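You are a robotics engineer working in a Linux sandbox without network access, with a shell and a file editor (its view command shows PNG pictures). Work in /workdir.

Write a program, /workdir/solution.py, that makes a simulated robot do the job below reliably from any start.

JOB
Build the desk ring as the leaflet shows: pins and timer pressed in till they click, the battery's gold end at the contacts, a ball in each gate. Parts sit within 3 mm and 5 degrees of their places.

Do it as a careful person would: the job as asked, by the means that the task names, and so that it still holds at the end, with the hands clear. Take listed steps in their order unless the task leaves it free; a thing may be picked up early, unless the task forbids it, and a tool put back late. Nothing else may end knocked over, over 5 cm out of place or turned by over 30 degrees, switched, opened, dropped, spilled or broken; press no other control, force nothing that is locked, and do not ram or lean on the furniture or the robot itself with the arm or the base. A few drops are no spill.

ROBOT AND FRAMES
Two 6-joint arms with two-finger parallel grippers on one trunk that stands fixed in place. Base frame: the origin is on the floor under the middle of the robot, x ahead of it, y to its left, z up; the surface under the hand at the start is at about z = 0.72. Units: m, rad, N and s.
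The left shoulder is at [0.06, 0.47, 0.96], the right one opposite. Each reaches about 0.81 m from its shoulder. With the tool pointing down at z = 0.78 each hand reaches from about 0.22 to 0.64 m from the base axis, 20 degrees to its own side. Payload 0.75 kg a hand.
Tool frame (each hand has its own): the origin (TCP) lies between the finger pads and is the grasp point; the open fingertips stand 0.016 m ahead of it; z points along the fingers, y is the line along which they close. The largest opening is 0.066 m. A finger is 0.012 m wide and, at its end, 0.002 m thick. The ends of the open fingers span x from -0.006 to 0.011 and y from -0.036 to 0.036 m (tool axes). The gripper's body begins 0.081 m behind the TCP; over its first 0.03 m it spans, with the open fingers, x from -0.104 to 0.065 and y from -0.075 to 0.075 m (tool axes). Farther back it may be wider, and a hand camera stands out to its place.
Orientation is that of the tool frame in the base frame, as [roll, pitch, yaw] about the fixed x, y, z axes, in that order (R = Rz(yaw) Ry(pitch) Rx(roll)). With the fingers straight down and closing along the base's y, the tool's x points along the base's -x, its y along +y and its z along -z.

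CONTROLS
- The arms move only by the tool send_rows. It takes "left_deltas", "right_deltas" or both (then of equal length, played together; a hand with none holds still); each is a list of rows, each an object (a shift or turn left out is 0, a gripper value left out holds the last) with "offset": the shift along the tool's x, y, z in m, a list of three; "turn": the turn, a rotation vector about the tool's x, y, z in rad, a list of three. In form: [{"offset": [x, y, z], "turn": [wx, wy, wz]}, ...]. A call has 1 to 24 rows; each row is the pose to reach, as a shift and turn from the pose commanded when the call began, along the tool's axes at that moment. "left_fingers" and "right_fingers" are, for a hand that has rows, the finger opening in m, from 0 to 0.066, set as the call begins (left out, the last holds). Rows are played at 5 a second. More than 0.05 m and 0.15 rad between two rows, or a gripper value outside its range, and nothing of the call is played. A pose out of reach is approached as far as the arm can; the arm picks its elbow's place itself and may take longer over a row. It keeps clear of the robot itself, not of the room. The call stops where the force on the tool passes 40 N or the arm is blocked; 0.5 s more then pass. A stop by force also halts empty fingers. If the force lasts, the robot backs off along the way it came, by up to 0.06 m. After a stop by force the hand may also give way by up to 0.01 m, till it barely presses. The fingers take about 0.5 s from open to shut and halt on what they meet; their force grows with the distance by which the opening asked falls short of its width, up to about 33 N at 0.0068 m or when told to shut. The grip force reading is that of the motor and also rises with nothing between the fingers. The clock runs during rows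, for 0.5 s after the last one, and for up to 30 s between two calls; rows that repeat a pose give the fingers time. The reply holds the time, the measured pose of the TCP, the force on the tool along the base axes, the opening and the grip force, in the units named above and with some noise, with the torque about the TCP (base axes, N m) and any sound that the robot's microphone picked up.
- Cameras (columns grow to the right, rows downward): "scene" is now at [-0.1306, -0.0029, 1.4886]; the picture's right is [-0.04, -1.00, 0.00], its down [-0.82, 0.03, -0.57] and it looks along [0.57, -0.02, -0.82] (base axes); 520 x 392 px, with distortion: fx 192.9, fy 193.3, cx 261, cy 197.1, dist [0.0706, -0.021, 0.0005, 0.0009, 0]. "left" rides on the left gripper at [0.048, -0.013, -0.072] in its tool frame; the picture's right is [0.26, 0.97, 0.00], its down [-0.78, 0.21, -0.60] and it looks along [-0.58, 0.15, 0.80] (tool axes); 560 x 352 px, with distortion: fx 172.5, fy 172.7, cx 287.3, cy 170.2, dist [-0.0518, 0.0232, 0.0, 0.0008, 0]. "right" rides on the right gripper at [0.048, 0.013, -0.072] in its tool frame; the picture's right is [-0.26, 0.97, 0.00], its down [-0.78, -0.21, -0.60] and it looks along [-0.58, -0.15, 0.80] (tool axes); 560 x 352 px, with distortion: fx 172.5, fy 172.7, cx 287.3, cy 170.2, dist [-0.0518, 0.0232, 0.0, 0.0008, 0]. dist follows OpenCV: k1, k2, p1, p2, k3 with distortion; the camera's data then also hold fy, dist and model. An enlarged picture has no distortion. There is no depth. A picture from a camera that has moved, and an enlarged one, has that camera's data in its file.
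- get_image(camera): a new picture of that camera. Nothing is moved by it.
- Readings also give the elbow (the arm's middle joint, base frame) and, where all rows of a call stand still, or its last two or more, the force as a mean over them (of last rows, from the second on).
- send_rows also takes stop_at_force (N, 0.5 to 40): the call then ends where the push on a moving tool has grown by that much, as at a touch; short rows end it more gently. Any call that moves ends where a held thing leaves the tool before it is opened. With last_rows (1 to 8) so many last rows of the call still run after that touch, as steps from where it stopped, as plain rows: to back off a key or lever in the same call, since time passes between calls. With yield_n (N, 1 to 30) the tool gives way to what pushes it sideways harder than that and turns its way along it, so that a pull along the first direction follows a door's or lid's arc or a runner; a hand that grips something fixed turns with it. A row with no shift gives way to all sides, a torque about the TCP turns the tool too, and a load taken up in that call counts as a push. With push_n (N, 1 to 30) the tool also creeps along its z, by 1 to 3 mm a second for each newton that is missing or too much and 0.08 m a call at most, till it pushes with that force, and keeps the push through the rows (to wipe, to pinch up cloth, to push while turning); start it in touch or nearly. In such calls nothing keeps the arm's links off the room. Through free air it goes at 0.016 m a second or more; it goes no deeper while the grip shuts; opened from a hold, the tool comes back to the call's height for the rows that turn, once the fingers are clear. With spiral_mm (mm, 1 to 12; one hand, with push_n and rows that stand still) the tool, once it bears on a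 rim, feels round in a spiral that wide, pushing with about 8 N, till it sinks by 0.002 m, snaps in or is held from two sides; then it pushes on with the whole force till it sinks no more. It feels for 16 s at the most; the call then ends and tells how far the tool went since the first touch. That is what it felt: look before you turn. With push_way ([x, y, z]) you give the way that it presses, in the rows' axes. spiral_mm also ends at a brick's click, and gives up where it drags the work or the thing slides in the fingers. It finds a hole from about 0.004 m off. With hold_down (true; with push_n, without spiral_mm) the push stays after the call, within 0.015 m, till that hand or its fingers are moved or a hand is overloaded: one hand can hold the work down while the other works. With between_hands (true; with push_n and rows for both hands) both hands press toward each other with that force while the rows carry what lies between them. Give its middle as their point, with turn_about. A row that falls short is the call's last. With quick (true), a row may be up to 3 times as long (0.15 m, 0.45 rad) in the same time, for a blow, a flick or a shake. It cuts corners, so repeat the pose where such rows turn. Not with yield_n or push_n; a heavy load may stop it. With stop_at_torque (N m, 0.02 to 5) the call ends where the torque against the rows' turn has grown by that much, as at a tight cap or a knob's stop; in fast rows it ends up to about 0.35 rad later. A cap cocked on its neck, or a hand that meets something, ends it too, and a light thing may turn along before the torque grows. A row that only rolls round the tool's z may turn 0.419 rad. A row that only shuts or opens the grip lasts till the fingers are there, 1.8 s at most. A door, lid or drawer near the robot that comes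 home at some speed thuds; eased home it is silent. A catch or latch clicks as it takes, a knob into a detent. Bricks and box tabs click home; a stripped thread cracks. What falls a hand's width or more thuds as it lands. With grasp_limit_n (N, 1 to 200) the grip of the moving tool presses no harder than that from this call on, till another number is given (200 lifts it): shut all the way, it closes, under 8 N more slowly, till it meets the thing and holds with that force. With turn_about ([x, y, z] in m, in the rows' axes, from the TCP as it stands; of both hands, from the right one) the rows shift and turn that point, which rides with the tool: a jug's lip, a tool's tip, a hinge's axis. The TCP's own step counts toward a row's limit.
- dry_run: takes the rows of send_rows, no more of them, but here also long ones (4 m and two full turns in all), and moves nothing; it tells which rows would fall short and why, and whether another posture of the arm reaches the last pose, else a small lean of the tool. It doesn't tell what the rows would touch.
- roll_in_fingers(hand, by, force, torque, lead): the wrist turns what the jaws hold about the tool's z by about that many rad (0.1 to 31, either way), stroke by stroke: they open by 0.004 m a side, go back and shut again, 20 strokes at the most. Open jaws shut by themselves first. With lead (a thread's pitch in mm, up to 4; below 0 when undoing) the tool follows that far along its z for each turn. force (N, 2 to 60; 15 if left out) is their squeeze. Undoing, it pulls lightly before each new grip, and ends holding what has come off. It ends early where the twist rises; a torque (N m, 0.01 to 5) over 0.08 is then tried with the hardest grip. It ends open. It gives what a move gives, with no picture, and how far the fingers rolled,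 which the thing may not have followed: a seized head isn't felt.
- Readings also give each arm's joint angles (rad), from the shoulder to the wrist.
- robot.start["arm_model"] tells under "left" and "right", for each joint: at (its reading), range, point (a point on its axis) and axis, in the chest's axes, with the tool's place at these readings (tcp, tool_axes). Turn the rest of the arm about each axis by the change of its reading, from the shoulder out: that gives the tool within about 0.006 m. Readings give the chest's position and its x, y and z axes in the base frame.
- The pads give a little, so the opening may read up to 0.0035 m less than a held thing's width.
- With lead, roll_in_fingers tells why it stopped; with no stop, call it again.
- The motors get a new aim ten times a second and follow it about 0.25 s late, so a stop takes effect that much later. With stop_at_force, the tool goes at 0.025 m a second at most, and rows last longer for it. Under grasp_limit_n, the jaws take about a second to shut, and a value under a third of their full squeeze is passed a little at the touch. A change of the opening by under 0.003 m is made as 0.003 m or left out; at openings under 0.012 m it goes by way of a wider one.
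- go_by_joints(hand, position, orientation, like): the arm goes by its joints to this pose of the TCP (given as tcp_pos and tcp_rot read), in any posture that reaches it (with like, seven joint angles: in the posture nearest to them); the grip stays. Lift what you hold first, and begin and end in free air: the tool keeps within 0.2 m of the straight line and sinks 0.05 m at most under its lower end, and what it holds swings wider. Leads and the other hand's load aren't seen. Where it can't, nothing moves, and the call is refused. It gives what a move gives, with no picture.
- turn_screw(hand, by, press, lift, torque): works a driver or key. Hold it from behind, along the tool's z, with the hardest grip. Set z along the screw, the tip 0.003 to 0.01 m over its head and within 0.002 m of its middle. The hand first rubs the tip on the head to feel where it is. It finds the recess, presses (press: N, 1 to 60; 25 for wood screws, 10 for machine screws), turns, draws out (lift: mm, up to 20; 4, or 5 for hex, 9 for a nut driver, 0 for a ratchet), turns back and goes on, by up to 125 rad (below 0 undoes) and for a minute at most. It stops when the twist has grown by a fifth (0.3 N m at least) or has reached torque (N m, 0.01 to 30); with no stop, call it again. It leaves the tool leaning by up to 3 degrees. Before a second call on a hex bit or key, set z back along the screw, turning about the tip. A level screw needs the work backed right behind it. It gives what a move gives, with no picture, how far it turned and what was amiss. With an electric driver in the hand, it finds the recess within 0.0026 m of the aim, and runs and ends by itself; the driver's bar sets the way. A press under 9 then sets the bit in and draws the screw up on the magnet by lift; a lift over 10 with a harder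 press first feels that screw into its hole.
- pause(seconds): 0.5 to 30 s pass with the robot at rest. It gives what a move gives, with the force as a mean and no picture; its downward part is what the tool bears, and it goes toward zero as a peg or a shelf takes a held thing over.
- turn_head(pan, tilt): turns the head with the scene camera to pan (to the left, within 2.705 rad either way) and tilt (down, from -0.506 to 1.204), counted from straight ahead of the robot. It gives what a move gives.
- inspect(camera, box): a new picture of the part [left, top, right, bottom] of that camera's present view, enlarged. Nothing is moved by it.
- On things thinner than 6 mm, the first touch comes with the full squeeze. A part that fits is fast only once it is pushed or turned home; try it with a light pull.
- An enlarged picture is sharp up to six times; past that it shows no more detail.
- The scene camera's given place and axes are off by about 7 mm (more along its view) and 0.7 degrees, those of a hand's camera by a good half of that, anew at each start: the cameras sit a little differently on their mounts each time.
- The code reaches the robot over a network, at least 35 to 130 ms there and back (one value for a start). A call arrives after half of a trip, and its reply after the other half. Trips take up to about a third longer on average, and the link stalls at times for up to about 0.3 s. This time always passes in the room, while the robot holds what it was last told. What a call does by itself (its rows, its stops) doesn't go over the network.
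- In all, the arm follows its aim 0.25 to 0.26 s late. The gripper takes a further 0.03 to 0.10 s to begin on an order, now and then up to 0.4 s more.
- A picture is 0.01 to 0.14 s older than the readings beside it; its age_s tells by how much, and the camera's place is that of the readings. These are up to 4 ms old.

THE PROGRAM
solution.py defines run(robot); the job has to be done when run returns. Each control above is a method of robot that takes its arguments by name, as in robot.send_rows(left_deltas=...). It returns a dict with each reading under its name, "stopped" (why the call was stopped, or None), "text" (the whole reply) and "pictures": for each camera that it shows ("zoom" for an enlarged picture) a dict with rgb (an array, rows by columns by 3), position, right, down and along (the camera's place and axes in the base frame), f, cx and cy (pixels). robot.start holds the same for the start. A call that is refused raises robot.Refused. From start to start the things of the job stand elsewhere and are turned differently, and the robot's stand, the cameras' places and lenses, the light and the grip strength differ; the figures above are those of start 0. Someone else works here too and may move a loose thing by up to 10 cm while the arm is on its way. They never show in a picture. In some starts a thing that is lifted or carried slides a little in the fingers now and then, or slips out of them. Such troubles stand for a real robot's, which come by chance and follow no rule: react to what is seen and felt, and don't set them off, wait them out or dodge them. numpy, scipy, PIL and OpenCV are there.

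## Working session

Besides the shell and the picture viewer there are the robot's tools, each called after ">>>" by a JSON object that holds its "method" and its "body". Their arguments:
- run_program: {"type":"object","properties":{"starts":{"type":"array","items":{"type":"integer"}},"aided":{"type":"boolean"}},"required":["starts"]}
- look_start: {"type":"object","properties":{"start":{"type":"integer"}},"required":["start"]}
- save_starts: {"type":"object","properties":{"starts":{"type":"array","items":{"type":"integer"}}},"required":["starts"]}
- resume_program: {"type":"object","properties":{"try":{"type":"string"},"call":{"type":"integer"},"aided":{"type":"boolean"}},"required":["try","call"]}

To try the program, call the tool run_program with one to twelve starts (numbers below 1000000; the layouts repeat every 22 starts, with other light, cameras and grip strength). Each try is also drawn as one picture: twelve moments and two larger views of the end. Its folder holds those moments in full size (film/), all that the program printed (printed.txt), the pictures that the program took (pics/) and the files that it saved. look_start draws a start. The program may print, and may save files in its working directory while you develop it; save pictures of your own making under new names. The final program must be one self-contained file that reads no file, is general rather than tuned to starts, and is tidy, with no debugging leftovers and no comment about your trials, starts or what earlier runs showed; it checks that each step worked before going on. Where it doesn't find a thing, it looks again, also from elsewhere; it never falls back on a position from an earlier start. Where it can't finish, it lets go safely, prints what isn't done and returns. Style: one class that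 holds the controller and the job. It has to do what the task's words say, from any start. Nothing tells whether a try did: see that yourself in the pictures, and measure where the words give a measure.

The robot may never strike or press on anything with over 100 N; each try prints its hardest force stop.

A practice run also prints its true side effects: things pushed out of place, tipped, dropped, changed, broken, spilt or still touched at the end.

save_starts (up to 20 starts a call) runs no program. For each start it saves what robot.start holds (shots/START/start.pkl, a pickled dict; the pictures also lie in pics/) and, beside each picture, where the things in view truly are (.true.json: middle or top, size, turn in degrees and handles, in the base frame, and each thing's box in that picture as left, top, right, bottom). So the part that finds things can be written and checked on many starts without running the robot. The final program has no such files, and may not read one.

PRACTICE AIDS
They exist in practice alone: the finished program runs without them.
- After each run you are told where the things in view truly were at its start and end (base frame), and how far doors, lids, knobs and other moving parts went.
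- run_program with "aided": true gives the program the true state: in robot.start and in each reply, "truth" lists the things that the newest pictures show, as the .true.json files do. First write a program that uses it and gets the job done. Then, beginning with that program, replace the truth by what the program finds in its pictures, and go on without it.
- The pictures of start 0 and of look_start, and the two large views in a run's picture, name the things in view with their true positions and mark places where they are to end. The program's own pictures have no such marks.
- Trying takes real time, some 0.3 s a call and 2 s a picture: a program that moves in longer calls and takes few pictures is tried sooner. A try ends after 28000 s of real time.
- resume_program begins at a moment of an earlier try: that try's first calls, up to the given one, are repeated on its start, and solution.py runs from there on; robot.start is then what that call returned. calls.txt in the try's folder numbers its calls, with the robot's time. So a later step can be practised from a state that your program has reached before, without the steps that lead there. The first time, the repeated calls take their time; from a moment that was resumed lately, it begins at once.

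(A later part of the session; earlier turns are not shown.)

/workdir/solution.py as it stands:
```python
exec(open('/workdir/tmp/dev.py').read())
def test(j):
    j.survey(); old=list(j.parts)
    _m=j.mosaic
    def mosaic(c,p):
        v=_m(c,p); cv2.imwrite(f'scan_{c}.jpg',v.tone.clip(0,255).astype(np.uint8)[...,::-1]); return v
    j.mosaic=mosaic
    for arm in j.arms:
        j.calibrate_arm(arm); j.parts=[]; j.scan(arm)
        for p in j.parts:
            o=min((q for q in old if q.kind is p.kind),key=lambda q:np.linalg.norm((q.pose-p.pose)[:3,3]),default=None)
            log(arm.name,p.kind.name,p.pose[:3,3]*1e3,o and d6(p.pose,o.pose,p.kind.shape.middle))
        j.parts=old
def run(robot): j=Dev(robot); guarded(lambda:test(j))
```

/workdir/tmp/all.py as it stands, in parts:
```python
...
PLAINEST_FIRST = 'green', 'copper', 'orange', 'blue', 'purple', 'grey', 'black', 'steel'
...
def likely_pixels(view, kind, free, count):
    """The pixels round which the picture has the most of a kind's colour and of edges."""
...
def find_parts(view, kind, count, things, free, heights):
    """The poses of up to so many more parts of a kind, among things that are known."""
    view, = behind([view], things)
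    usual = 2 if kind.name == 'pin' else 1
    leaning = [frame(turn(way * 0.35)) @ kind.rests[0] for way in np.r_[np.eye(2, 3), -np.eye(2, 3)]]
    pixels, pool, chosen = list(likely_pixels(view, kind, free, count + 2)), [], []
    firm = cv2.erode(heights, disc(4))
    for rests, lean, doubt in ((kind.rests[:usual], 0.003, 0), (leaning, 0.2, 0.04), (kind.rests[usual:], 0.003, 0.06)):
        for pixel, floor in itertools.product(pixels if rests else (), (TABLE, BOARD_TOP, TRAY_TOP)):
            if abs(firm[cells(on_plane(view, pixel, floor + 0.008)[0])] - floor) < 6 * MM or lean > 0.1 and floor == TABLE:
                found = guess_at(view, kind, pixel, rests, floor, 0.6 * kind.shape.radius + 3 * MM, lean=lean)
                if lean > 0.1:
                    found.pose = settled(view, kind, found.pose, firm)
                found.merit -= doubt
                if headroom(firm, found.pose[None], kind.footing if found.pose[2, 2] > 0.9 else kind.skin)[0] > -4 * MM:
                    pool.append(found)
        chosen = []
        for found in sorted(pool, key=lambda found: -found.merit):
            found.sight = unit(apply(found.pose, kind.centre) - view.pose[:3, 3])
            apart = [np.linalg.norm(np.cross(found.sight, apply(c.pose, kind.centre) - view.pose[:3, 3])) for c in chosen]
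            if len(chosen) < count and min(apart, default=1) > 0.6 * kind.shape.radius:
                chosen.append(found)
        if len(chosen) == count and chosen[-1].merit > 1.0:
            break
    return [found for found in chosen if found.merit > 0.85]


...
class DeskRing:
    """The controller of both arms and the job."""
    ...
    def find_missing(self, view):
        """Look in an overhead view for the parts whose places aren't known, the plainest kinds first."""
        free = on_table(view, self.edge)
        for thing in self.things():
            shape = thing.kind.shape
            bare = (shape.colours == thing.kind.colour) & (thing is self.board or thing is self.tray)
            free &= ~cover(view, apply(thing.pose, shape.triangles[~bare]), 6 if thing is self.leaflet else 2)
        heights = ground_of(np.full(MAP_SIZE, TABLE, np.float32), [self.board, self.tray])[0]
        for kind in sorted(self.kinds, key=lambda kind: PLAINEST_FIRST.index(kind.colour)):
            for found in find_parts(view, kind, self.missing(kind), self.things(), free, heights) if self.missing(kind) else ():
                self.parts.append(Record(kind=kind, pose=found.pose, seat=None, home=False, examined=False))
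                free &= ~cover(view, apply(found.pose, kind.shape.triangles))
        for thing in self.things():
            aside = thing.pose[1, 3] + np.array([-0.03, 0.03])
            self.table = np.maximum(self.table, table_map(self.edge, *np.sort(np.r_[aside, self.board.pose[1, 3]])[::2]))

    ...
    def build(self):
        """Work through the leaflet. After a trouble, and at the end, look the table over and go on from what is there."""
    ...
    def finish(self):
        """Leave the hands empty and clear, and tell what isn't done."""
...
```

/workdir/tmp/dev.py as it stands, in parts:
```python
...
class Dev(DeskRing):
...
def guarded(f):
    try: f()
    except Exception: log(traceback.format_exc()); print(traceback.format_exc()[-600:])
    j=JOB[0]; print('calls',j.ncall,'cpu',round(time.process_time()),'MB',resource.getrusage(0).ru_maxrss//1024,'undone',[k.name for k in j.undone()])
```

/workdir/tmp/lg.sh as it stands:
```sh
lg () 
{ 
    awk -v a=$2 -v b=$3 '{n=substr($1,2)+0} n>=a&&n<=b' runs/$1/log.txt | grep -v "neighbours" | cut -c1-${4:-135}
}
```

View /workdir/tmp/m.png

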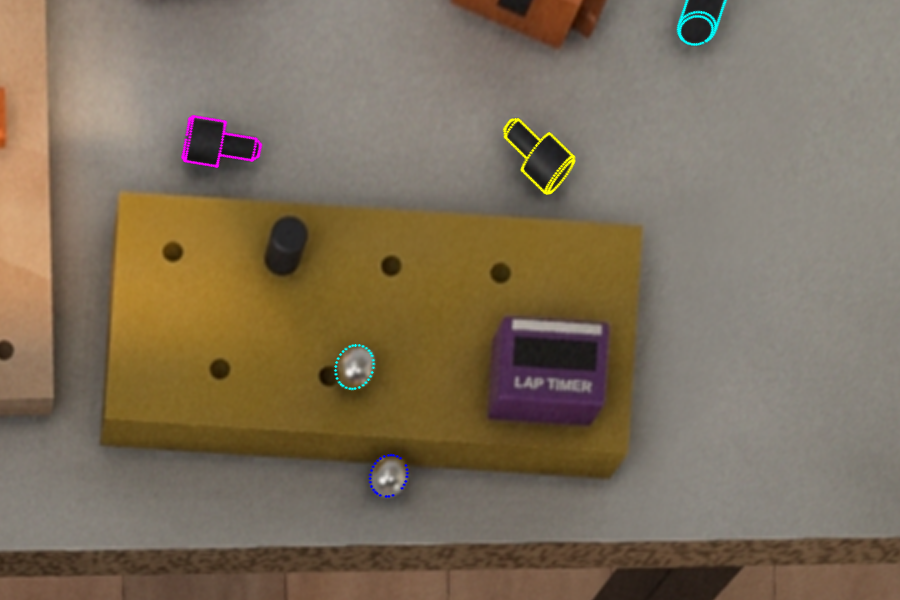

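```bash
cd /workdir; python - <<'E'
from tmp.ed import *
rep('e',"likely_pixels(view, kind, free, count + 2)","likely_pixels(view, kind, free, count + 3)")
rep('i',"for kind in sorted(self.kinds, key=lambda kind: PLAINEST_FIRST.index(kind.colour)):","for kind in 2 * sorted(self.kinds, key=lambda kind: PLAINEST_FIRST.index(kind.colour)):")
E
cat > tmp/mk.sh <<'E'
# assemble the real, self-contained solution.py
cd /workdir; cat src/0_head.py src/[a-y]_*.py src/z_run.py > solution.py; python -m pyflakes solution.py 2>/dev/null; python -c "import ast;ast.parse(open('/workdir/solution.py').read())"; wc -l solution.py
E
ls src; cat > src/0_head.py <<'E'
"""Build the desk ring: blocks, curves, pins, timer, battery and balls, in the leaflet's order.

The head's camera finds the board, the tray and the parts. Each hand then measures its own errors on the board,
and looks from close by before it takes a part, while it holds it, and after it has put it down.
"""
E
cat > src/z_run.py <<'E'


def run(robot):
    job = DeskRing(robot)
    job.build()
    job.finish()
E
cat > tmp/devsol.py <<'E'
exec(open('/workdir/tmp/dev.py').read())
os.environ['KEEP']='1'
def run(robot): guarded(Dev(robot).all)
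E
cp tmp/devsol.py solution.py; df -h /workdir | tail -1; du -sh runs
```

```text
a_geom.py
b_shape.py
c_parts.py
d_view.py
e_find.py
f_kin.py
g_plan.py
h_control.py
i_job.py
/dev/vda        252G  3.4G   78G   5% /
1.8G	runs
```

>>> {"method": "run_program", "body": {"starts": [22,23,24,31,33], "aided": true}}

```text
start 22: the program ran to its end; ended at 130 s after 60 calls; force stops 0; side effects: dr coil1 is still touched; picture: runs/023_start22/film.png
truly, at the start (base frame, m): ring board middle [0.513, -0.058, 0.732], turned -88.0 degrees; coil block middle [0.663, -0.323, 0.743], turned -24.0 degrees; gate block middle [0.507, -0.302, 0.735], turned -94.0 degrees; coil block middle [0.492, -0.413, 0.743], turned -90.0 degrees; gate block middle [0.652, -0.475, 0.735], turned 59.0 degrees; grey ring curve middle [0.354, 0.29, 0.734], turned 103.0 degrees; green ring curve middle [0.479, 0.17, 0.734], turned -97.0 degrees; grey ring curve middle [0.705, 0.232, 0.734], turned 6.0 degrees; green ring curve middle [0.541, 0.366, 0.734], turned 66.0 degrees; runner ball middle [0.308, -0.24, 0.728], turned 101.0 degrees; runner ball middle [0.332, -0.289, 0.728], turned 8.0 degrees; battery pack middle [0.576, 0.151, 0.729], turned -41.0 degrees; ring pin middle [0.416, -0.233, 0.74], turned -89.0 degrees; ring pin middle [0.581, -0.296, 0.728], turned -145.0 degrees; ring pin middle [0.418, -0.329, 0.74], turned -89.0 degrees; ring pin middle [0.419, -0.377, 0.74], turned -89.0 degrees
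truly, at the end (base frame, m): ring board middle [0.413, -0.064, 0.732], turned -90.0 degrees; coil block middle [0.663, -0.323, 0.743], turned -24.0 degrees; gate block middle [0.507, -0.302, 0.735], turned -94.0 degrees; coil block middle [0.508, -0.065, 0.815], turned 90.0 degrees; grey ring curve middle [0.354, 0.29, 0.734], turned 103.0 degrees; green ring curve middle [0.479, 0.17, 0.734], turned -97.0 degrees; grey ring curve middle [0.705, 0.232, 0.734], turned 6.0 degrees; green ring curve middle [0.541, 0.366, 0.734], turned 66.0 degrees; runner ball middle [0.308, -0.24, 0.728], turned 101.0 degrees; battery pack middle [0.576, 0.151, 0.729], turned -41.0 degrees; ring pin middle [0.416, -0.233, 0.74], turned -89.0 degrees; ring pin middle [0.581, -0.296, 0.728], turned -145.0 degrees; ring pin middle [0.418, -0.329, 0.74], turned -89.0 degrees; ring pin middle [0.419, -0.377, 0.74], turned -89.0 degrees; lap timer middle [0.344, -0.482, 0.731], turned 28.0 degrees; leaflet middle [0.761, -0.057, 0.853], turned -92.0 degrees
^^^^^^^^^^^^^^^^^^^^^^^^^^^^
  File "/workdir/runs/023_start22/all.py", line 1492, in carry
    self.put(leg.arm, leg.to)
    ~~~~~~~~^^^^^^^^^^^^^^^^^
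  File "/workdir/runs/023_start22/all.py", line 1426, in put
    views = self.measure_hold(arm, pose[:3, 3])
  File "/workdir/runs/023_start22/all.py", line 1354, in measure_hold
    holds = [arm.hold] + [arm.square_hold] * (abs(arm.hold[:3, 1] @ arm.square_hold[:3, 1]) < 0.995)
                         ~~~~~~~~~~~~~~~~~~^~~~~~~~~~~~~~~~~~~~~~~~~~~~~~~~~~~~~~~~~~~~~~~~~~~~~~~~~
TypeError: can't multiply sequence by non-int of type 'numpy.bool'

calls 60 cpu 43 MB 505 undone ['coil block', 'gate block', 'grey curve', 'green curve', 'pin', 'timer', 'battery', 'ball']

start 23: the program ran to its end; ended at 134 s after 59 calls; force stops 0; side effects: dr coil1 is still touched; picture: runs/023_start23/film.png
truly, at the start (base frame, m): ring board middle [0.556, 0.105, 0.732], turned -83.0 degrees; coil block middle [0.66, -0.148, 0.743], turned -28.0 degrees; gate block middle [0.577, -0.123, 0.735], turned -81.0 degrees; coil block middle [0.69, -0.323, 0.743], turned -55.0 degrees; gate block middle [0.585, -0.272, 0.735], turned 146.0 degrees; grey ring curve middle [0.443, 0.363, 0.734], turned 90.0 degrees; green ring curve middle [0.546, 0.324, 0.734], turned -98.0 degrees; grey ring curve middle [0.654, 0.325, 0.734], turned 85.0 degrees; green ring curve middle [0.613, 0.526, 0.734], turned -108.0 degrees; runner ball middle [0.414, -0.1, 0.747], turned -89.0 degrees; runner ball middle [0.408, -0.173, 0.748], turned -28.0 degrees; battery pack middle [0.386, 0.547, 0.729], turned 108.0 degrees; ring pin middle [0.52, -0.095, 0.728], turned -97.0 degrees; ring pin middle [0.516, -0.162, 0.728], turned 131.0 degrees; ring pin middle [0.466, -0.171, 0.74], turned -89.0 degrees; ring pin middle [0.581, -0.348, 0.728], turned -94.0 degrees
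truly, at the end (base frame, m): ring board middle [0.427, 0.109, 0.731], turned -90.0 degrees; coil block middle [0.66, -0.148, 0.743], turned -28.0 degrees; gate block middle [0.577, -0.123, 0.735], turned -81.0 degrees; coil block middle [0.364, 0.024, 0.812], turned -15.0 degrees; grey ring curve middle [0.443, 0.363, 0.734], turned 90.0 degrees; green ring curve middle [0.546, 0.324, 0.734], turned -98.0 degrees; grey ring curve middle [0.654, 0.325, 0.734], turned 85.0 degrees; green ring curve middle [0.613, 0.526, 0.734], turned -108.0 degrees; battery pack middle [0.386, 0.547, 0.729], turned 108.0 degrees; ring pin middle [0.52, -0.095, 0.728], turned -97.0 degrees; ring pin middle [0.466, -0.171, 0.74], turned -89.0 degrees; lap timer middle [0.413, -0.302, 0.735], turned 156.0 degrees; pin holder middle [0.441, -0.166, 0.73], turned -89.0 degrees
^^^^^^^^^^^^^^^^^^^^^^^^^^^^
  File "/workdir/runs/023_start23/all.py", line 1492, in carry
    self.put(leg.arm, leg.to)
    ~~~~~~~~^^^^^^^^^^^^^^^^^
  File "/workdir/runs/023_start23/all.py", line 1426, in put
    views = self.measure_hold(arm, pose[:3, 3])
  File "/workdir/runs/023_start23/all.py", line 1354, in measure_hold
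    holds = [arm.hold] + [arm.square_hold] * (abs(arm.hold[:3, 1] @ arm.square_hold[:3, 1]) < 0.995)
                         ~~~~~~~~~~~~~~~~~~^~~~~~~~~~~~~~~~~~~~~~~~~~~~~~~~~~~~~~~~~~~~~~~~~~~~~~~~~
TypeError: can't multiply sequence by non-int of type 'numpy.bool'

calls 59 cpu 52 MB 505 undone ['coil block', 'gate block', 'grey curve', 'green curve', 'pin', 'timer', 'battery', 'ball']

start 24: the program ran to its end; ended at 108 s after 49 calls; force stops 0; side effects: dr battery is still touched; picture: runs/023_start24/film.png
truly, at the start (base frame, m): ring board middle [0.571, 0.113, 0.732], turned -84.0 degrees; coil block middle [0.658, -0.129, 0.743], turned -78.0 degrees; gate block middle [0.589, -0.332, 0.735], turned 153.0 degrees; coil block middle [0.711, -0.238, 0.743], turned -49.0 degrees; gate block middle [0.588, -0.161, 0.735], turned -95.0 degrees; grey ring curve middle [0.395, 0.384, 0.734], turned 56.0 degrees; green ring curve middle [0.556, 0.35, 0.734], turned 113.0 degrees; grey ring curve middle [0.761, 0.387, 0.734], turned -35.0 degrees; green ring curve middle [0.615, 0.543, 0.734], turned -164.0 degrees; runner ball middle [0.364, -0.065, 0.728], turned 61.0 degrees; runner ball middle [0.37, -0.196, 0.728], turned -152.0 degrees; battery pack middle [0.376, 0.1, 0.729], turned 107.0 degrees; ring pin middle [0.397, 0.031, 0.728], turned 127.0 degrees; ring pin middle [0.478, -0.147, 0.74], turned -92.0 degrees; ring pin middle [0.476, -0.195, 0.74], turned -92.0 degrees; ring pin middle [0.597, -0.261, 0.728], turned -79.0 degrees
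truly, at the end (base frame, m): ring board middle [0.571, 0.113, 0.732], turned -84.0 degrees; coil block middle [0.658, -0.129, 0.743], turned -78.0 degrees; gate block middle [0.589, -0.332, 0.735], turned 153.0 degrees; coil block middle [0.711, -0.238, 0.743], turned -49.0 degrees; gate block middle [0.588, -0.161, 0.735], turned -95.0 degrees; grey ring curve middle [0.395, 0.384, 0.734], turned 56.0 degrees; green ring curve middle [0.556, 0.35, 0.734], turned 113.0 degrees; grey ring curve middle [0.761, 0.387, 0.734], turned -35.0 degrees; green ring curve middle [0.615, 0.543, 0.734], turned -164.0 degrees; runner ball middle [0.37, -0.196, 0.728], turned -152.0 degrees; battery pack middle [0.377, 0.284, 0.788], turned -119.0 degrees; ring pin middle [0.397, 0.031, 0.728], turned 127.0 degrees; ring pin middle [0.478, -0.147, 0.74], turned -92.0 degrees; ring pin middle [0.476, -0.195, 0.74], turned -92.0 degrees; lap timer middle [0.427, -0.262, 0.744], turned -92.0 degrees
^^^^^^^^^^^^^^^^^^^^^^^^^^^^
  File "/workdir/runs/023_start24/all.py", line 1492, in carry
    self.put(leg.arm, leg.to)
    ~~~~~~~~^^^^^^^^^^^^^^^^^
  File "/workdir/runs/023_start24/all.py", line 1426, in put
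    views = self.measure_hold(arm, pose[:3, 3])
  File "/workdir/runs/023_start24/all.py", line 1354, in measure_hold
    holds = [arm.hold] + [arm.square_hold] * (abs(arm.hold[:3, 1] @ arm.square_hold[:3, 1]) < 0.995)
                         ~~~~~~~~~~~~~~~~~~^~~~~~~~~~~~~~~~~~~~~~~~~~~~~~~~~~~~~~~~~~~~~~~~~~~~~~~~~
TypeError: can't multiply sequence by non-int of type 'numpy.bool'

calls 49 cpu 46 MB 505 undone ['coil block', 'gate block', 'grey curve', 'green curve', 'pin', 'timer', 'battery', 'ball']

start 31: the program ran to its end; ended at 105 s after 47 calls; force stops 0; side effects: dr battery is still touched; picture: runs/023_start31/film.png
truly, at the start (base frame, m): ring board middle [0.559, 0.0, 0.732], turned -93.0 degrees; coil block middle [0.761, -0.286, 0.743], turned -7.0 degrees; gate block middle [0.655, -0.339, 0.735], turned 121.0 degrees; coil block middle [0.569, -0.408, 0.743], turned 96.0 degrees; gate block middle [0.628, -0.218, 0.735], turned -174.0 degrees; grey ring curve middle [0.401, 0.218, 0.734], turned -155.0 degrees; green ring curve middle [0.546, 0.25, 0.734], turned -95.0 degrees; grey ring curve middle [0.662, 0.226, 0.734], turned 89.0 degrees; green ring curve middle [0.671, 0.376, 0.734], turned 178.0 degrees; runner ball middle [0.369, -0.185, 0.728], turned -162.0 degrees; runner ball middle [0.357, -0.266, 0.728], turned 156.0 degrees; battery pack middle [0.387, 0.022, 0.729], turned 162.0 degrees; ring pin middle [0.521, -0.202, 0.728], turned -77.0 degrees; ring pin middle [0.47, -0.233, 0.74], turned -90.0 degrees; ring pin middle [0.537, -0.287, 0.728], turned -18.0 degrees; ring pin middle [0.47, -0.329, 0.74], turned -90.0 degrees
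truly, at the end (base frame, m): ring board middle [0.559, 0.0, 0.732], turned -93.0 degrees; coil block middle [0.761, -0.286, 0.743], turned -7.0 degrees; gate block middle [0.655, -0.339, 0.735], turned 121.0 degrees; coil block middle [0.569, -0.408, 0.743], turned 96.0 degrees; gate block middle [0.628, -0.218, 0.735], turned -174.0 degrees; grey ring curve middle [0.401, 0.218, 0.734], turned -155.0 degrees; green ring curve middle [0.546, 0.25, 0.734], turned -95.0 degrees; grey ring curve middle [0.662, 0.226, 0.734], turned 89.0 degrees; green ring curve middle [0.671, 0.376, 0.734], turned 178.0 degrees; runner ball middle [0.369, -0.185, 0.728], turned -162.0 degrees; runner ball middle [0.357, -0.266, 0.728], turned 156.0 degrees; battery pack middle [0.386, 0.318, 0.785], turned 59.0 degrees; ring pin middle [0.521, -0.202, 0.728], turned -77.0 degrees; ring pin middle [0.47, -0.233, 0.74], turned -90.0 degrees; ring pin middle [0.537, -0.287, 0.728], turned -18.0 degrees; ring pin middle [0.47, -0.329, 0.74], turned -90.0 degrees
^^^^^^^^^^^^^^^^^^^^^^^^^^^^
  File "/workdir/runs/023_start31/all.py", line 1492, in carry
    self.put(leg.arm, leg.to)
    ~~~~~~~~^^^^^^^^^^^^^^^^^
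  File "/workdir/runs/023_start31/all.py", line 1426, in put
    views = self.measure_hold(arm, pose[:3, 3])
  File "/workdir/runs/023_start31/all.py", line 1354, in measure_hold
    holds = [arm.hold] + [arm.square_hold] * (abs(arm.hold[:3, 1] @ arm.square_hold[:3, 1]) < 0.995)
                         ~~~~~~~~~~~~~~~~~~^~~~~~~~~~~~~~~~~~~~~~~~~~~~~~~~~~~~~~~~~~~~~~~~~~~~~~~~~
TypeError: can't multiply sequence by non-int of type 'numpy.bool'

calls 47 cpu 43 MB 505 undone ['coil block', 'gate block', 'grey curve', 'green curve', 'pin', 'timer', 'battery', 'ball']

start 33: the program ran to its end; ended at 135 s after 58 calls; force stops 0; side effects: dr coil1 is still touched; picture: runs/023_start33/film.png
truly, at the start (base frame, m): ring board middle [0.536, 0.108, 0.732], turned -89.0 degrees; coil block middle [0.676, -0.092, 0.743], turned -98.0 degrees; gate block middle [0.581, -0.147, 0.735], turned 57.0 degrees; coil block middle [0.66, -0.246, 0.743], turned 61.0 degrees; gate block middle [0.57, -0.263, 0.735], turned -165.0 degrees; grey ring curve middle [0.43, 0.323, 0.734], turned -90.0 degrees; green ring curve middle [0.543, 0.346, 0.734], turned -94.0 degrees; grey ring curve middle [0.653, 0.341, 0.734], turned 81.0 degrees; green ring curve middle [0.685, 0.523, 0.734], turned -23.0 degrees; runner ball middle [0.403, -0.155, 0.748], turned -46.0 degrees; runner ball middle [0.356, -0.198, 0.728], turned -126.0 degrees; battery pack middle [0.569, 0.473, 0.729], turned 75.0 degrees; ring pin middle [0.497, -0.03, 0.728], turned 106.0 degrees; ring pin middle [0.47, -0.133, 0.74], turned -90.0 degrees; ring pin middle [0.47, -0.181, 0.74], turned -90.0 degrees; ring pin middle [0.53, -0.363, 0.728], turned 16.0 degrees
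truly, at the end (base frame, m): ring board middle [0.426, 0.126, 0.731], turned -90.0 degrees; coil block middle [0.676, -0.092, 0.743], turned -98.0 degrees; gate block middle [0.581, -0.147, 0.735], turned 57.0 degrees; coil block middle [0.342, 0.038, 0.812], turned 45.0 degrees; gate block middle [0.57, -0.263, 0.735], turned -165.0 degrees; grey ring curve middle [0.43, 0.323, 0.734], turned -90.0 degrees; green ring curve middle [0.543, 0.346, 0.734], turned -94.0 degrees; grey ring curve middle [0.653, 0.341, 0.734], turned 81.0 degrees; green ring curve middle [0.685, 0.523, 0.734], turned -23.0 degrees; runner ball middle [0.403, -0.155, 0.748], turned -46.0 degrees; battery pack middle [0.569, 0.473, 0.729], turned 75.0 degrees; ring pin middle [0.497, -0.03, 0.728], turned 106.0 degrees; ring pin middle [0.47, -0.133, 0.74], turned -90.0 degrees; ring pin middle [0.47, -0.181, 0.74], turned -90.0 degrees; lap timer middle [0.423, -0.25, 0.744], turned -90.0 degrees; pin holder middle [0.445, -0.175, 0.73], turned -90.0 degrees
^^^^^^^^^^^^^^^^^^^^^^^^^^^^
  File "/workdir/runs/023_start33/all.py", line 1492, in carry
    self.put(leg.arm, leg.to)
    ~~~~~~~~^^^^^^^^^^^^^^^^^
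  File "/workdir/runs/023_start33/all.py", line 1426, in put
    views = self.measure_hold(arm, pose[:3, 3])
  File "/workdir/runs/023_start33/all.py", line 1354, in measure_hold
    holds = [arm.hold] + [arm.square_hold] * (abs(arm.hold[:3, 1] @ arm.square_hold[:3, 1]) < 0.995)
                         ~~~~~~~~~~~~~~~~~~^~~~~~~~~~~~~~~~~~~~~~~~~~~~~~~~~~~~~~~~~~~~~~~~~~~~~~~~~
TypeError: can't multiply sequence by non-int of type 'numpy.bool'

calls 58 cpu 48 MB 505 undone ['coil block', 'gate block', 'grey curve', 'green curve', 'pin', 'timer', 'battery', 'ball']
```

```bash
cd /workdir; python - <<'E'
from tmp.ed import *
rep('i',"holds = [arm.hold] + [arm.square_hold] * (abs(arm.hold[:3, 1] @ arm.square_hold[:3, 1]) < 0.995)","holds = [arm.hold] if abs(arm.hold[:3, 1] @ arm.square_hold[:3, 1]) > 0.995 else [arm.hold, arm.square_hold]")
rep('/workdir/tmp/dev.py',"print(traceback.format_exc()[-600:])","print(traceback.format_exc()[-200:])")
E
grep -n "\] \* (" src/*.py; rm -rf runs/023_* runs/01[0-4]_* runs/00*
```

```text
src/b_shape.py:113:        points.append((a + u[:, None, None] * (b - a + v[:, None] * (c - b))).reshape(-1, 3))
```

>>> {"method": "run_program", "body": {"starts": [22,23,24,31,33], "aided": true}}

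```text
start 22: the program ran to its end; ended at 665 s after 386 calls; force stops 3, the hardest at 49 N; side effects: none; picture: runs/024_start22/film.png
truly, at the start (base frame, m): ring board middle [0.513, -0.058, 0.732], turned -88.0 degrees; coil block middle [0.663, -0.323, 0.743], turned -24.0 degrees; gate block middle [0.507, -0.302, 0.735], turned -94.0 degrees; coil block middle [0.492, -0.413, 0.743], turned -90.0 degrees; gate block middle [0.652, -0.475, 0.735], turned 59.0 degrees; grey ring curve middle [0.354, 0.29, 0.734], turned 103.0 degrees; green ring curve middle [0.479, 0.17, 0.734], turned -97.0 degrees; grey ring curve middle [0.705, 0.232, 0.734], turned 6.0 degrees; green ring curve middle [0.541, 0.366, 0.734], turned 66.0 degrees; runner ball middle [0.308, -0.24, 0.728], turned 101.0 degrees; runner ball middle [0.332, -0.289, 0.728], turned 8.0 degrees; battery pack middle [0.576, 0.151, 0.729], turned -41.0 degrees; ring pin middle [0.416, -0.233, 0.74], turned -89.0 degrees; ring pin middle [0.581, -0.296, 0.728], turned -145.0 degrees; ring pin middle [0.418, -0.329, 0.74], turned -89.0 degrees; ring pin middle [0.419, -0.377, 0.74], turned -89.0 degrees
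truly, at the end (base frame, m): ring board middle [0.411, -0.063, 0.732], turned -91.0 degrees; coil block middle [0.313, -0.061, 0.757], turned -91.0 degrees; gate block middle [0.412, 0.034, 0.749], turned -1.0 degrees; coil block middle [0.508, -0.064, 0.757], turned 89.0 degrees; gate block middle [0.409, -0.16, 0.749], turned 179.0 degrees; grey ring curve middle [0.331, 0.019, 0.748], turned 44.0 degrees; green ring curve middle [0.329, -0.142, 0.748], turned 134.0 degrees; grey ring curve middle [0.49, -0.144, 0.748], turned -136.0 degrees; green ring curve middle [0.492, 0.016, 0.748], turned -46.0 degrees; runner ball middle [0.308, -0.24, 0.728], turned 101.0 degrees; runner ball middle [0.332, -0.289, 0.728], turned 8.0 degrees; battery pack middle [0.576, 0.151, 0.729], turned -41.0 degrees; ring pin middle [0.51, -0.165, 0.742], turned -99.0 degrees; ring pin middle [0.309, -0.162, 0.742], turned 53.0 degrees; ring pin middle [0.311, 0.039, 0.742], turned -103.0 degrees; lap timer middle [0.443, -0.064, 0.748], turned -91.0 degrees
286 Looking again: the left arm was stopped: stopped in row 8 (left hand): the force on the tool passed its limit at 49 N (the readings are from after the stop); the commanded pose is now the measured one.
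312 Looking again: the left arm was stopped: stopped in row 8 (left hand): the force on the tool passed its limit at 42 N (the readings are from after the stop); the commanded pose is now the measured one.
371 Looking again: the right arm was stopped: stopped in row 2 (right hand): the force on the tool passed its limit at 40 N (the readings are from after the stop); the commanded pose is now the measured one.
y(inverse(fixture.pose), pose[:3, 3])[:2]) < fixture.kind.shape.corners[:, :2].max(0)).all():
                                            ~~~~^^^^^^^
TypeError: 'NoneType' object is not subscriptable

calls 386 cpu 92 MB 505 undone ['timer', 'battery', 'ball']

start 23: the program ran to its end; ended at 1356 s after 726 calls; force stops 0; side effects: dr pin0 on the floor; picture: runs/024_start23/film.png
truly, at the start (base frame, m): ring board middle [0.556, 0.105, 0.732], turned -83.0 degrees; coil block middle [0.66, -0.148, 0.743], turned -28.0 degrees; gate block middle [0.577, -0.123, 0.735], turned -81.0 degrees; coil block middle [0.69, -0.323, 0.743], turned -55.0 degrees; gate block middle [0.585, -0.272, 0.735], turned 146.0 degrees; grey ring curve middle [0.443, 0.363, 0.734], turned 90.0 degrees; green ring curve middle [0.546, 0.324, 0.734], turned -98.0 degrees; grey ring curve middle [0.654, 0.325, 0.734], turned 85.0 degrees; green ring curve middle [0.613, 0.526, 0.734], turned -108.0 degrees; runner ball middle [0.414, -0.1, 0.747], turned -89.0 degrees; runner ball middle [0.408, -0.173, 0.748], turned -28.0 degrees; battery pack middle [0.386, 0.547, 0.729], turned 108.0 degrees; ring pin middle [0.52, -0.095, 0.728], turned -97.0 degrees; ring pin middle [0.516, -0.162, 0.728], turned 131.0 degrees; ring pin middle [0.466, -0.171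, 0.74], turned -89.0 degrees; ring pin middle [0.581, -0.348, 0.728], turned -94.0 degrees
truly, at the end (base frame, m): ring board middle [0.428, 0.11, 0.731], turned -89.0 degrees; coil block middle [0.33, 0.109, 0.755], turned -89.0 degrees; gate block middle [0.426, 0.207, 0.747], turned -180.0 degrees; coil block middle [0.524, 0.112, 0.757], turned 91.0 degrees; gate block middle [0.429, 0.013, 0.747], turned -179.0 degrees; grey ring curve middle [0.509, 0.031, 0.748], turned -134.0 degrees; green ring curve middle [0.507, 0.192, 0.748], turned -44.0 degrees; grey ring curve middle [0.346, 0.191, 0.747], turned 45.0 degrees; green ring curve middle [0.348, 0.029, 0.747], turned 136.0 degrees; runner ball middle [0.414, -0.1, 0.747], turned -88.0 degrees; runner ball middle [0.408, -0.173, 0.748], turned -28.0 degrees; battery pack middle [0.386, 0.547, 0.729], turned 108.0 degrees; ring pin middle [0.287, -0.006, 0.008], turned -5.0 degrees; lap timer middle [0.413, -0.302, 0.735], turned 157.0 degrees
371 Looking again: a pin is not where it was.
405 Looking again: a pin is not where it was.
439 Looking again: a pin is not where it was.
493 Looking again: a pin is not where it was.
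521 Looking again: a pin is not where it was.
572 Looking again: a pin is nowhere to be seen.
606 Looking again: a pin is not where it was.
640 Looking again: a pin is not where it was.
688 Looking again: a pin is not where it was.
725 Looking again: no hand can get over the pin.
Not done: pin, timer, battery, ball.
calls 726 cpu 519 MB 561 undone ['pin', 'timer', 'battery', 'ball']

start 24: the program ran to its end; ended at 1706 s after 1049 calls; force stops 2, the hardest at 40 N; side effects: none; picture: runs/024_start24/film.png
truly, at the start (base frame, m): ring board middle [0.571, 0.113, 0.732], turned -84.0 degrees; coil block middle [0.658, -0.129, 0.743], turned -78.0 degrees; gate block middle [0.589, -0.332, 0.735], turned 153.0 degrees; coil block middle [0.711, -0.238, 0.743], turned -49.0 degrees; gate block middle [0.588, -0.161, 0.735], turned -95.0 degrees; grey ring curve middle [0.395, 0.384, 0.734], turned 56.0 degrees; green ring curve middle [0.556, 0.35, 0.734], turned 113.0 degrees; grey ring curve middle [0.761, 0.387, 0.734], turned -35.0 degrees; green ring curve middle [0.615, 0.543, 0.734], turned -164.0 degrees; runner ball middle [0.364, -0.065, 0.728], turned 61.0 degrees; runner ball middle [0.37, -0.196, 0.728], turned -152.0 degrees; battery pack middle [0.376, 0.1, 0.729], turned 107.0 degrees; ring pin middle [0.397, 0.031, 0.728], turned 127.0 degrees; ring pin middle [0.478, -0.147, 0.74], turned -92.0 degrees; ring pin middle [0.476, -0.195, 0.74], turned -92.0 degrees; ring pin middle [0.597, -0.261, 0.728], turned -79.0 degrees
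truly, at the end (base frame, m): ring board middle [0.42, 0.135, 0.731], turned -90.0 degrees; coil block middle [0.517, 0.136, 0.757], turned -90.0 degrees; gate block middle [0.42, 0.039, 0.747], turned -180.0 degrees; coil block middle [0.323, 0.134, 0.755], turned -90.0 degrees; gate block middle [0.419, 0.232, 0.747], turned -179.0 degrees; grey ring curve middle [0.501, 0.056, 0.748], turned -134.0 degrees; green ring curve middle [0.5, 0.216, 0.748], turned -45.0 degrees; grey ring curve middle [0.338, 0.215, 0.746], turned 45.0 degrees; green ring curve middle [0.34, 0.054, 0.746], turned 136.0 degrees; runner ball middle [0.364, -0.065, 0.728], turned 61.0 degrees; runner ball middle [0.37, -0.196, 0.728], turned -152.0 degrees; battery pack middle [0.377, 0.284, 0.729], turned 58.0 degrees; ring pin middle [0.319, 0.235, 0.746], turned 119.0 degrees; ring pin middle [0.32, 0.034, 0.747], turned 137.0 degrees; lap timer middle [0.427, -0.263, 0.744], turned -92.0 degrees
835 Looking again: the left arm was stopped: stopped in row 6 (left hand): the force on the tool passed its limit at 40 N (the readings are from after the stop); the commanded pose is now the measured one.
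836 Looking again: the left arm was stopped: stopped in row 5 (left hand): the arm was blocked; the commanded pose is now the measured one.
838 Looking again: the left arm was stopped: stopped in row 5 (left hand): the held thing left the tool; the commanded pose is now the measured one.
885 Looking again: the left arm was stopped: stopped in row 6 (left hand): the force on the tool passed its limit at 40 N (the readings are from after the stop); the commanded pose is now the measured one.
886 Looking again: the left arm was stopped: stopped in row 5 (left hand): the arm was blocked; the commanded pose is now the measured one.
887 Looking again: the left arm was stopped: stopped in row 6 (left hand): the held thing left the tool; the commanded pose is now the measured one.
928 Looking again: the left hand does not see the board well.
968 Looking again: the left hand does not see the board well.
1008 Looking again: the left hand does not see the board well.
1048 Looking again: the left hand does not see the board well.
Not done: pin, timer, battery, ball.
calls 1049 cpu 239 MB 562 undone ['pin', 'timer', 'battery', 'ball']

start 31: the program ran to its end; ended at 3417 s after 1762 calls; force stops 0; side effects: none; picture: runs/024_start31/film.png
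truly, at the start (base frame, m): ring board middle [0.559, 0.0, 0.732], turned -93.0 degrees; coil block middle [0.761, -0.286, 0.743], turned -7.0 degrees; gate block middle [0.655, -0.339, 0.735], turned 121.0 degrees; coil block middle [0.569, -0.408, 0.743], turned 96.0 degrees; gate block middle [0.628, -0.218, 0.735], turned -174.0 degrees; grey ring curve middle [0.401, 0.218, 0.734], turned -155.0 degrees; green ring curve middle [0.546, 0.25, 0.734], turned -95.0 degrees; grey ring curve middle [0.662, 0.226, 0.734], turned 89.0 degrees; green ring curve middle [0.671, 0.376, 0.734], turned 178.0 degrees; runner ball middle [0.369, -0.185, 0.728], turned -162.0 degrees; runner ball middle [0.357, -0.266, 0.728], turned 156.0 degrees; battery pack middle [0.387, 0.022, 0.729], turned 162.0 degrees; ring pin middle [0.521, -0.202, 0.728], turned -77.0 degrees; ring pin middle [0.47, -0.233, 0.74], turned -90.0 degrees; ring pin middle [0.537, -0.287, 0.728], turned -18.0 degrees; ring pin middle [0.47, -0.329, 0.74], turned -90.0 degrees
truly, at the end (base frame, m): ring board middle [0.446, -0.005, 0.731], turned -90.0 degrees; coil block middle [0.349, -0.005, 0.755], turned 90.0 degrees; gate block middle [0.446, 0.092, 0.747], turned 180.0 degrees; coil block middle [0.543, -0.005, 0.757], turned 90.0 degrees; gate block middle [0.446, -0.101, 0.747], turned 180.0 degrees; grey ring curve middle [0.527, -0.085, 0.748], turned -135.0 degrees; green ring curve middle [0.527, 0.076, 0.748], turned -45.0 degrees; grey ring curve middle [0.366, 0.076, 0.747], turned 45.0 degrees; green ring curve middle [0.366, -0.085, 0.747], turned 135.0 degrees; runner ball middle [0.369, -0.185, 0.728], turned -162.0 degrees; runner ball middle [0.357, -0.266, 0.728],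 turned 156.0 degrees; battery pack middle [0.385, 0.316, 0.729], turned 59.0 degrees; ring pin middle [0.345, 0.096, 0.748], turned 33.0 degrees; ring pin middle [0.345, -0.105, 0.749], turned -57.0 degrees; ring pin middle [0.546, 0.096, 0.742], turned 19.0 degrees; ring pin middle [0.546, -0.105, 0.742], turned 47.0 degrees
Not done: pin, timer, battery, ball.
calls 1762 cpu 308 MB 526 undone ['pin', 'timer', 'battery', 'ball']

start 33: the program ran to its end; ended at 1193 s after 718 calls; force stops 2, the hardest at 40 N; side effects: none; picture: runs/024_start33/film.png
truly, at the start (base frame, m): ring board middle [0.536, 0.108, 0.732], turned -89.0 degrees; coil block middle [0.676, -0.092, 0.743], turned -98.0 degrees; gate block middle [0.581, -0.147, 0.735], turned 57.0 degrees; coil block middle [0.66, -0.246, 0.743], turned 61.0 degrees; gate block middle [0.57, -0.263, 0.735], turned -165.0 degrees; grey ring curve middle [0.43, 0.323, 0.734], turned -90.0 degrees; green ring curve middle [0.543, 0.346, 0.734], turned -94.0 degrees; grey ring curve middle [0.653, 0.341, 0.734], turned 81.0 degrees; green ring curve middle [0.685, 0.523, 0.734], turned -23.0 degrees; runner ball middle [0.403, -0.155, 0.748], turned -46.0 degrees; runner ball middle [0.356, -0.198, 0.728], turned -126.0 degrees; battery pack middle [0.569, 0.473, 0.729], turned 75.0 degrees; ring pin middle [0.497, -0.03, 0.728], turned 106.0 degrees; ring pin middle [0.47, -0.133, 0.74], turned -90.0 degrees; ring pin middle [0.47, -0.181, 0.74], turned -90.0 degrees; ring pin middle [0.53, -0.363, 0.728], turned 16.0 degrees
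truly, at the end (base frame, m): ring board middle [0.419, 0.198, 0.731], turned -86.0 degrees; coil block middle [0.322, 0.192, 0.755], turned -86.0 degrees; gate block middle [0.426, 0.102, 0.747], turned 4.0 degrees; coil block middle [0.515, 0.205, 0.757], turned 94.0 degrees; gate block middle [0.411, 0.295, 0.747], turned -176.0 degrees; grey ring curve middle [0.505, 0.124, 0.748], turned -131.0 degrees; green ring curve middle [0.493, 0.284, 0.748], turned -41.0 degrees; grey ring curve middle [0.333, 0.274, 0.746], turned 49.0 degrees; green ring curve middle [0.344, 0.112, 0.746], turned 139.0 degrees; runner ball middle [0.401, -0.155, 0.748], turned -46.0 degrees; runner ball middle [0.356, -0.198, 0.728], turned -126.0 degrees; battery pack middle [0.569, 0.473, 0.729], turned 75.0 degrees; ring pin middle [0.326, 0.091, 0.745], turned -60.0 degrees; ring pin middle [0.311, 0.292, 0.747], turned 103.0 degrees; lap timer middle [0.421, -0.25, 0.744], turned -90.0 degrees
216 Looking again: a green curve is not where it was.
512 Looking again: the left arm was stopped: stopped in row 6 (left hand): the force on the tool passed its limit at 40 N (the readings are from after the stop); the commanded pose is now the measured one.
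513 Looking again: the left arm was stopped: stopped in row 6 (left hand): the arm was blocked; the commanded pose is now the measured one.
515 Looking again: the left arm was stopped: stopped in row 5 (left hand): the held thing left the tool; the commanded pose is now the measured one.
553 Looking again: the left arm was stopped: stopped in row 6 (left hand): the force on the tool passed its limit at 40 N (the readings are from after the stop); the commanded pose is now the measured one.
554 Looking again: the left arm was stopped: stopped in row 6 (left hand): the arm was blocked; the commanded pose is now the measured one.
556 Looking again: the left arm was stopped: stopped in row 6 (left hand): the held thing left the tool; the commanded pose is now the measured one.
597 Looking again: the left hand does not see the board well.
637 Looking again: the left hand does not see the board well.
677 Looking again: the left hand does not see the board well.
717 Looking again: the left hand does not see the board well.
Not done: pin, timer, battery, ball.
calls 718 cpu 203 MB 561 undone ['pin', 'timer', 'battery', 'ball']
```

```bash
cd /workdir; . tmp/lg.sh; echo ==22; lg 024_start22 272 300 170;  lg 024_start22 355 390 200
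```

```text
==22
[272 79s]   line approach [ 0.4 -1.5  1.1][ 0.3 -0.  -0. ] F [-2.5 -3.4  1.6] w14.4 
[273 79s]   line insert [ 0.5 -0.8  1.4][ 0.2 -0.2 -0.2] F [-2.3 -4.7  3.5] w14.4 None
[275 79s]   line let_go [0.8 0.2 0.2][-0.1  0.1 -0.2] F [ 0.3 -0.2 -2.7] w29.5 
[277 80s]   fit#87 > pin q0.73 n138 [ 0.7 -1.2  0.8][-1.2 -1.7 -0.7]
[277 80s]   fit#88 fixture board q0.80 n305 [-0.2 -0.3  0.7][ 0.1 -0.1  0.2]
[277 80s] PUT pin seat 3 [ 0.5 -0.5  8.4][-1.2 -1.6 -1. ]
[278 80s]   travel right [ 300. -600. 1030.] [ 1.   0.8 -4.3][ 0.3  0.9 -0.1]
[280 80s]   travel left [511.6  49.7 820.1] [-1.7  0.3 -5.3][ 0.2  0.7 -0.2]
[282 80s]   fit#89 > pin q0.69 n128 [ 1.4  0.2 -0.2][-0.5  0.4 -3.7]
[283 80s]   line approach [-2.4  0.1 -4.3][0.  0.6 0. ] F [ 1.  -1.2  2.5] w0.0 
[284 80s]   line press [-7.8 -3.8 -3.1][ 0.2  0.8 -0.3] F [-4.4  2.1 19. ] w0.0 [ -0.  -0. -10.]
[285 81s]   line press [-9.  -4.  -4.3][ 0.1  1.  -0.3] F [-3.9  1.3 28. ] w0.0 [ -0.  -0. -18.]
[286 81s]   !! send_rows True heard: snap / stopped in row 8 (left hand): the force on the tool passed its limit at 49 N (the readings are from after the stop); CM
[286 81s] TROUBLE the left arm was stopped: stopped in row 8 (left hand): the force on the tool passed its limit at 49 N (the readings are from after the stop); the comma
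[287 81s]   line travel [-0.2  0.3 -5.6][ 0.1  0.2 -0. ] F [ 0.2  0.3 -2.7] w0.0 
[290 81s]   travel left [ 300.  600. 1030.] [ 0.4  0.2 -5.7][-0.6  0.9 -0.1]
[355 88s]   fit#94 > pin q0.71 n148 [ 0.1 -0.   0.6][1.3 0.5 7.1]
[356 88s]   line approach [ 0.5 -0.2 -0.2][ 0.2 -0.  -0.1] F [-0.2  0.   1.9] w0.0 
[357 88s]   line press [ 0.6  0.2 -2.9][-0.1  0.  -0.2] F [ 2.1  4.2 14.2] w0.0 [ -0.  -0. -10.]
[358 88s]   !! send_rows False heard: snap
[358 88s]   line press [-1.2 -1.7 -6.3][-0.4  0.4  0.1] F [ 3.8  5.7 18.5] w0.0 [ -0.  -0. -18.]
[359 88s]   line press [-1.  -1.3 -2.2][-0.1  0.2  0. ] F [ 0.7 -0.8 -1.8] w0.0 
[359 89s] LEG timer right cost 0.1 from [ 350.7 -470.9  720. ] tilt 7 w 36.0 hold [ 1.6  0.  28.4] skew [0. 0. 0.] to [447.  -51.5 736.3]
[360 89s]   travel right [ 352.2 -470.2  808.4] [-0.1 -3.3 -0.4][-0.1 -0.   0.2]
[362 89s]   fit#95 > timer q0.82 n276 [-2.4  0.6 -0.5][-0.3 -0.5 -0. ]
[363 89s]   line approach [ 1.9 -0.4  0.7][-0.  -0.4 -0.1] F [-1.2  0.4  1.6] w50.0 
[365 89s]   line take [-0.3  0.  -2. ][-0.1  0.2 -0.3] F [-0.1  0.  -2.4] w34.9 
[366 89s]   travel right [447.  -53.1 824.7] [-0.5  0.6 -1.3][-0.3  0.2  0.2]
[368 89s]   fit#97 > timer q0.81 n250 [ 0.   1.3 -0.1][-0.1  0.2  0.2]
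[368 90s]   fit#98 fixture board q0.71 n701 [1.4 0.5 0.9][-0.   0.2  0. ]
[369 90s]   line approach [ 0.9  0.  -0.2][-0.2 -0.2  0.2] F [1.1 0.2 2.3] w34.9 
[370 90s]   !! send_rows False heard: snap
[370 90s]   line insert [ 0.4 -0.8  0.4][ 0.1 -0.1 -0. ] F [ 1.7  1.8 19.6] w34.9 [ -0.  -0. -12.]
[371 90s]   !! send_rows True stopped in row 2 (right hand): the force on the tool passed its limit at 40 N (the readings are from after the stop); CM
[371 90s] TROUBLE the right arm was stopped: stopped in row 2 (right hand): the force on the tool passed its limit at 40 N (the readings are from after the stop); the commanded pose is now the measure
[372 90s]   line travel [ 0.1 -1.2 -5. ][-0.3  0.4  0.3] F [-0.5  0.2 -2.4] w49.7 
[375 90s]   travel right [ 300. -600. 1030.] [ 1.6 -0.2 -4.6][ 0.4  1.1 -0.1]
[386 92s] SURVEY edge 0.299 board [416.8 -50.7] -91 missing [] [('batt', 581, 165, 720), ('ball', 315, -229, 728), ('ball', 339, -278, 728)]
[386 92s] Traceback (most recent call last):
```

```bash
cd /workdir; . tmp/lg.sh; echo ==24; lg 024_start24 818 870 170; echo; grep -c LEG runs/024_start24/log.txt; grep "LEG" runs/024_start24/log.txt | cut -c1-140 | awk '{print $1,$4,$5,$6,$7,$8,$9,$10,$11,$12,$(NF-2),$(NF-1),$NF}' | tail -42
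```

```text
==24
[819 178s]   travel left [467.5  99.1 814.9] [ 0.2  0.4 -0.1][ 0.  -0.  -0.1]
[820 178s]   fit#265 fixture board q0.65 n413 [ 0.7  0.3 -0.8][-0.  -0.2  0.1]
[821 178s]   line approach [-0.   0.7 -0.5][0.3 0.3 0.1] F [-3.8  3.4  1.6] w50.5 
[822 178s]   fit#266 fixture board q0.59 n348 [-0.4  0.1 -0.7][-0.1 -0.3 -0.2]
[824 178s]   line slide_board [-13.2  -0.8  -0.9][ 0.9  1.8 -0.1] F [-20.2  12.6  -3.4] w36.0 [ 3.5 -0.1  0. ]
[826 178s]   line let_go [ 0.1  0.1 -4.5][0.2 0.2 0.3] F [-0.4  0.1 -2.5] w49.9 
[827 179s]   fit#267 fixture board q0.64 n385 [-5.  -0.  -1.1][-0.1 -0.1  0.2]
[828 179s]   travel left [468.3  98.6 814.9] [-0.   0.4 -4.5][ 0.3  0.3 -0. ]
[829 179s]   fit#268 fixture board q0.63 n406 [-0.1  0.5 -1.1][-0.1 -0.2 -0.1]
[830 179s]   line approach [ 3.1 -2.6  3.5][-0.6 -0.6 -0. ] F [ 0.6 -1.   1.2] w49.9 
[831 179s]   line approach [-0.5  0.4 -3.8][0.2 0.1 0. ] F [-0.4  0.  -1.6] w49.9 
[832 179s]   line approach [ 2.  -1.9  2.6][-0.5 -0.6 -0.1] F [0.8 0.9 1.3] w49.9 
[833 180s]   fit#269 fixture board q0.57 n340 [-0.2  0.3 -0.8][-0.1 -0.3 -0.1]
[835 180s]   !! send_rows True stopped in row 6 (left hand): the force on the tool passed its limit at 40 N (the readings are from after the stop); CM
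[835 180s] TROUBLE the left arm was stopped: stopped in row 6 (left hand): the force on the tool passed its limit at 40 N (the readings are from after the stop); the comm
[836 180s]   !! send_rows True stopped in row 5 (left hand): the arm was blocked; CM
[836 180s] TROUBLE the left arm was stopped: stopped in row 5 (left hand): the arm was blocked; the commanded pose is now the measured one
[837 180s]   line travel [-10.4   8.4 -46.5][3.2 3.5 0.3] F [  4.9  -4.9 -13.2] w36.3 
[838 180s]   !! send_rows True stopped in row 5 (left hand): the held thing left the tool; CM
[838 180s] TROUBLE the left arm was stopped: stopped in row 5 (left hand): the held thing left the tool; the commanded pose is now the measured one
[840 180s]   travel left [ 300.  600. 1030.] [ 0.1  0.7 -4.5][-0.3  1.  -0.2]
[851 190s] SURVEY edge 0.335 board [409.2 134.5] -83 missing [] [('batt', 365, 284, 720), ('time', 413, -255, 740), ('pin', 322, 22, 735), ('pin', 297, 222, 734), ('ball'
[853 190s]   travel left [440.7 138.5 815. ] [-0.4 -0.3  0.6][ 0.   0.  -0.2]
[854 190s]   fit#270 fixture board q0.67 n413 [ 1.1 -0.6 -1.2][ 0.1 -0.1  0.2]
[855 190s]   line approach [ 0.7 -0.9 -0.8][ 0.2  0.1 -0. ] F [-2.3  1.6  1.2] w49.9 
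[856 191s]   fit#271 fixture board q0.66 n286 [ 0.2  0.  -0.7][ 0.2 -0.2 -0. ]
[858 191s]   line slide_board [-20.6 -19.2   0.5][-0.6  1.6 -3.3] F [-21.8  -1.6 -11.5] w36.3 [3.5 0.  0. ]
[860 191s]   line let_go [ 0.7  1.3 -2.8][0.  0.2 0. ] F [ 0.7 -0.1 -2.7] w49.3 
[861 191s]   fit#272 fixture board q0.66 n399 [ 0.1  1.5 -1. ][ 0.1 -0.1 -2.5]
[862 191s]   travel left [467.7 121.1 814.9] [-0.2  1.2 -3. ][0.3 0.1 0.1]
[863 192s]   fit#273 fixture board q0.67 n415 [-0.2  0.  -1.1][ 0.1 -0.1  0.1]
[864 192s]   line approach [1.  0.  0.3][-0.1 -0.1 -0.1] F [-1.6  1.7  2.3] w49.9 
[865 192s]   fit#274 fixture board q0.66 n301 [ 0.   0.2 -0.6][ 0.3 -0.2 -0.1]
[867 192s]   line slide_board [-18.   -4.3  -2.1][ 1.1  2.4 -1.1] F [-30.   14.3   0.2] w36.0 [ 3.5 -0.1  0. ]
[869 192s]   line let_go [ 0.5  0.  -3.9][ 0.1  0.4 -0.2] F [-1.1  0.7 -2.5] w49.0 
[870 192s]   fit#275 fixture board q0.67 n388 [-0.8  0.6 -1.3][ 0.1 -0.1  1.2]

18
[38 battery left cost 0.0 from [367.4 102.5 720. ] [365. 285. 720.]
[53 pin left cost 0.3 from [378.1 47.4 728. ] 359.2 728. ]
[76 coil block right cost 6.2 from [ 648.5 -126.1 [455. 60. 734
[93 coil block left cost 0.3 from [455.1 62.6 733.3] 122.8 734. ]
[112 coil block right cost 6.6 from [ 701.9 -235.4 [350. 30. 73
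[129 coil block left cost 0.0 from [348.3 33.2 733.3] 122. 734. ]
[147 gate block right cost 1.0 from [ 579.6 -329.6 [419.2 21.4 734
[164 gate block right cost 8.5 from [ 578.6 -158.3 425. -120. 74
[178 gate block left cost 5.2 from [ 424.8 -119.4 [418.3 218. 734.
[197 grey curve left cost 3.4 from [387.5 382.7 720. [494.8 42.6 734.
[214 grey curve left cost 5.4 from [748.2 385. 720. [343.6 194.4 734.
[230 green curve left cost 0.0 from [549.4 353.7 720. 196.5 734. ]
[245 green curve left cost 0.3 from [604.4 551.2 720. 42.4 734. ]
[260 pin right cost 4.2 from [ 471.6 -193.5 722.7] [320.6 17.2 732.1]
[277 pin right cost 6.4 from [ 467.7 -142.5 722.7] [520.4 21. 732.1]
[293 pin left cost 6.7 from [468.1 359.2 729.4] tilt [315.9 219.7 732.1]
[311 pin right cost 10.2 from [ 589.9 -275.5 728. -146.6 728. ]
[326 pin left cost 7.1 from [ 378.6 -144.3 727.9] [515. 221.4 732.1]
```

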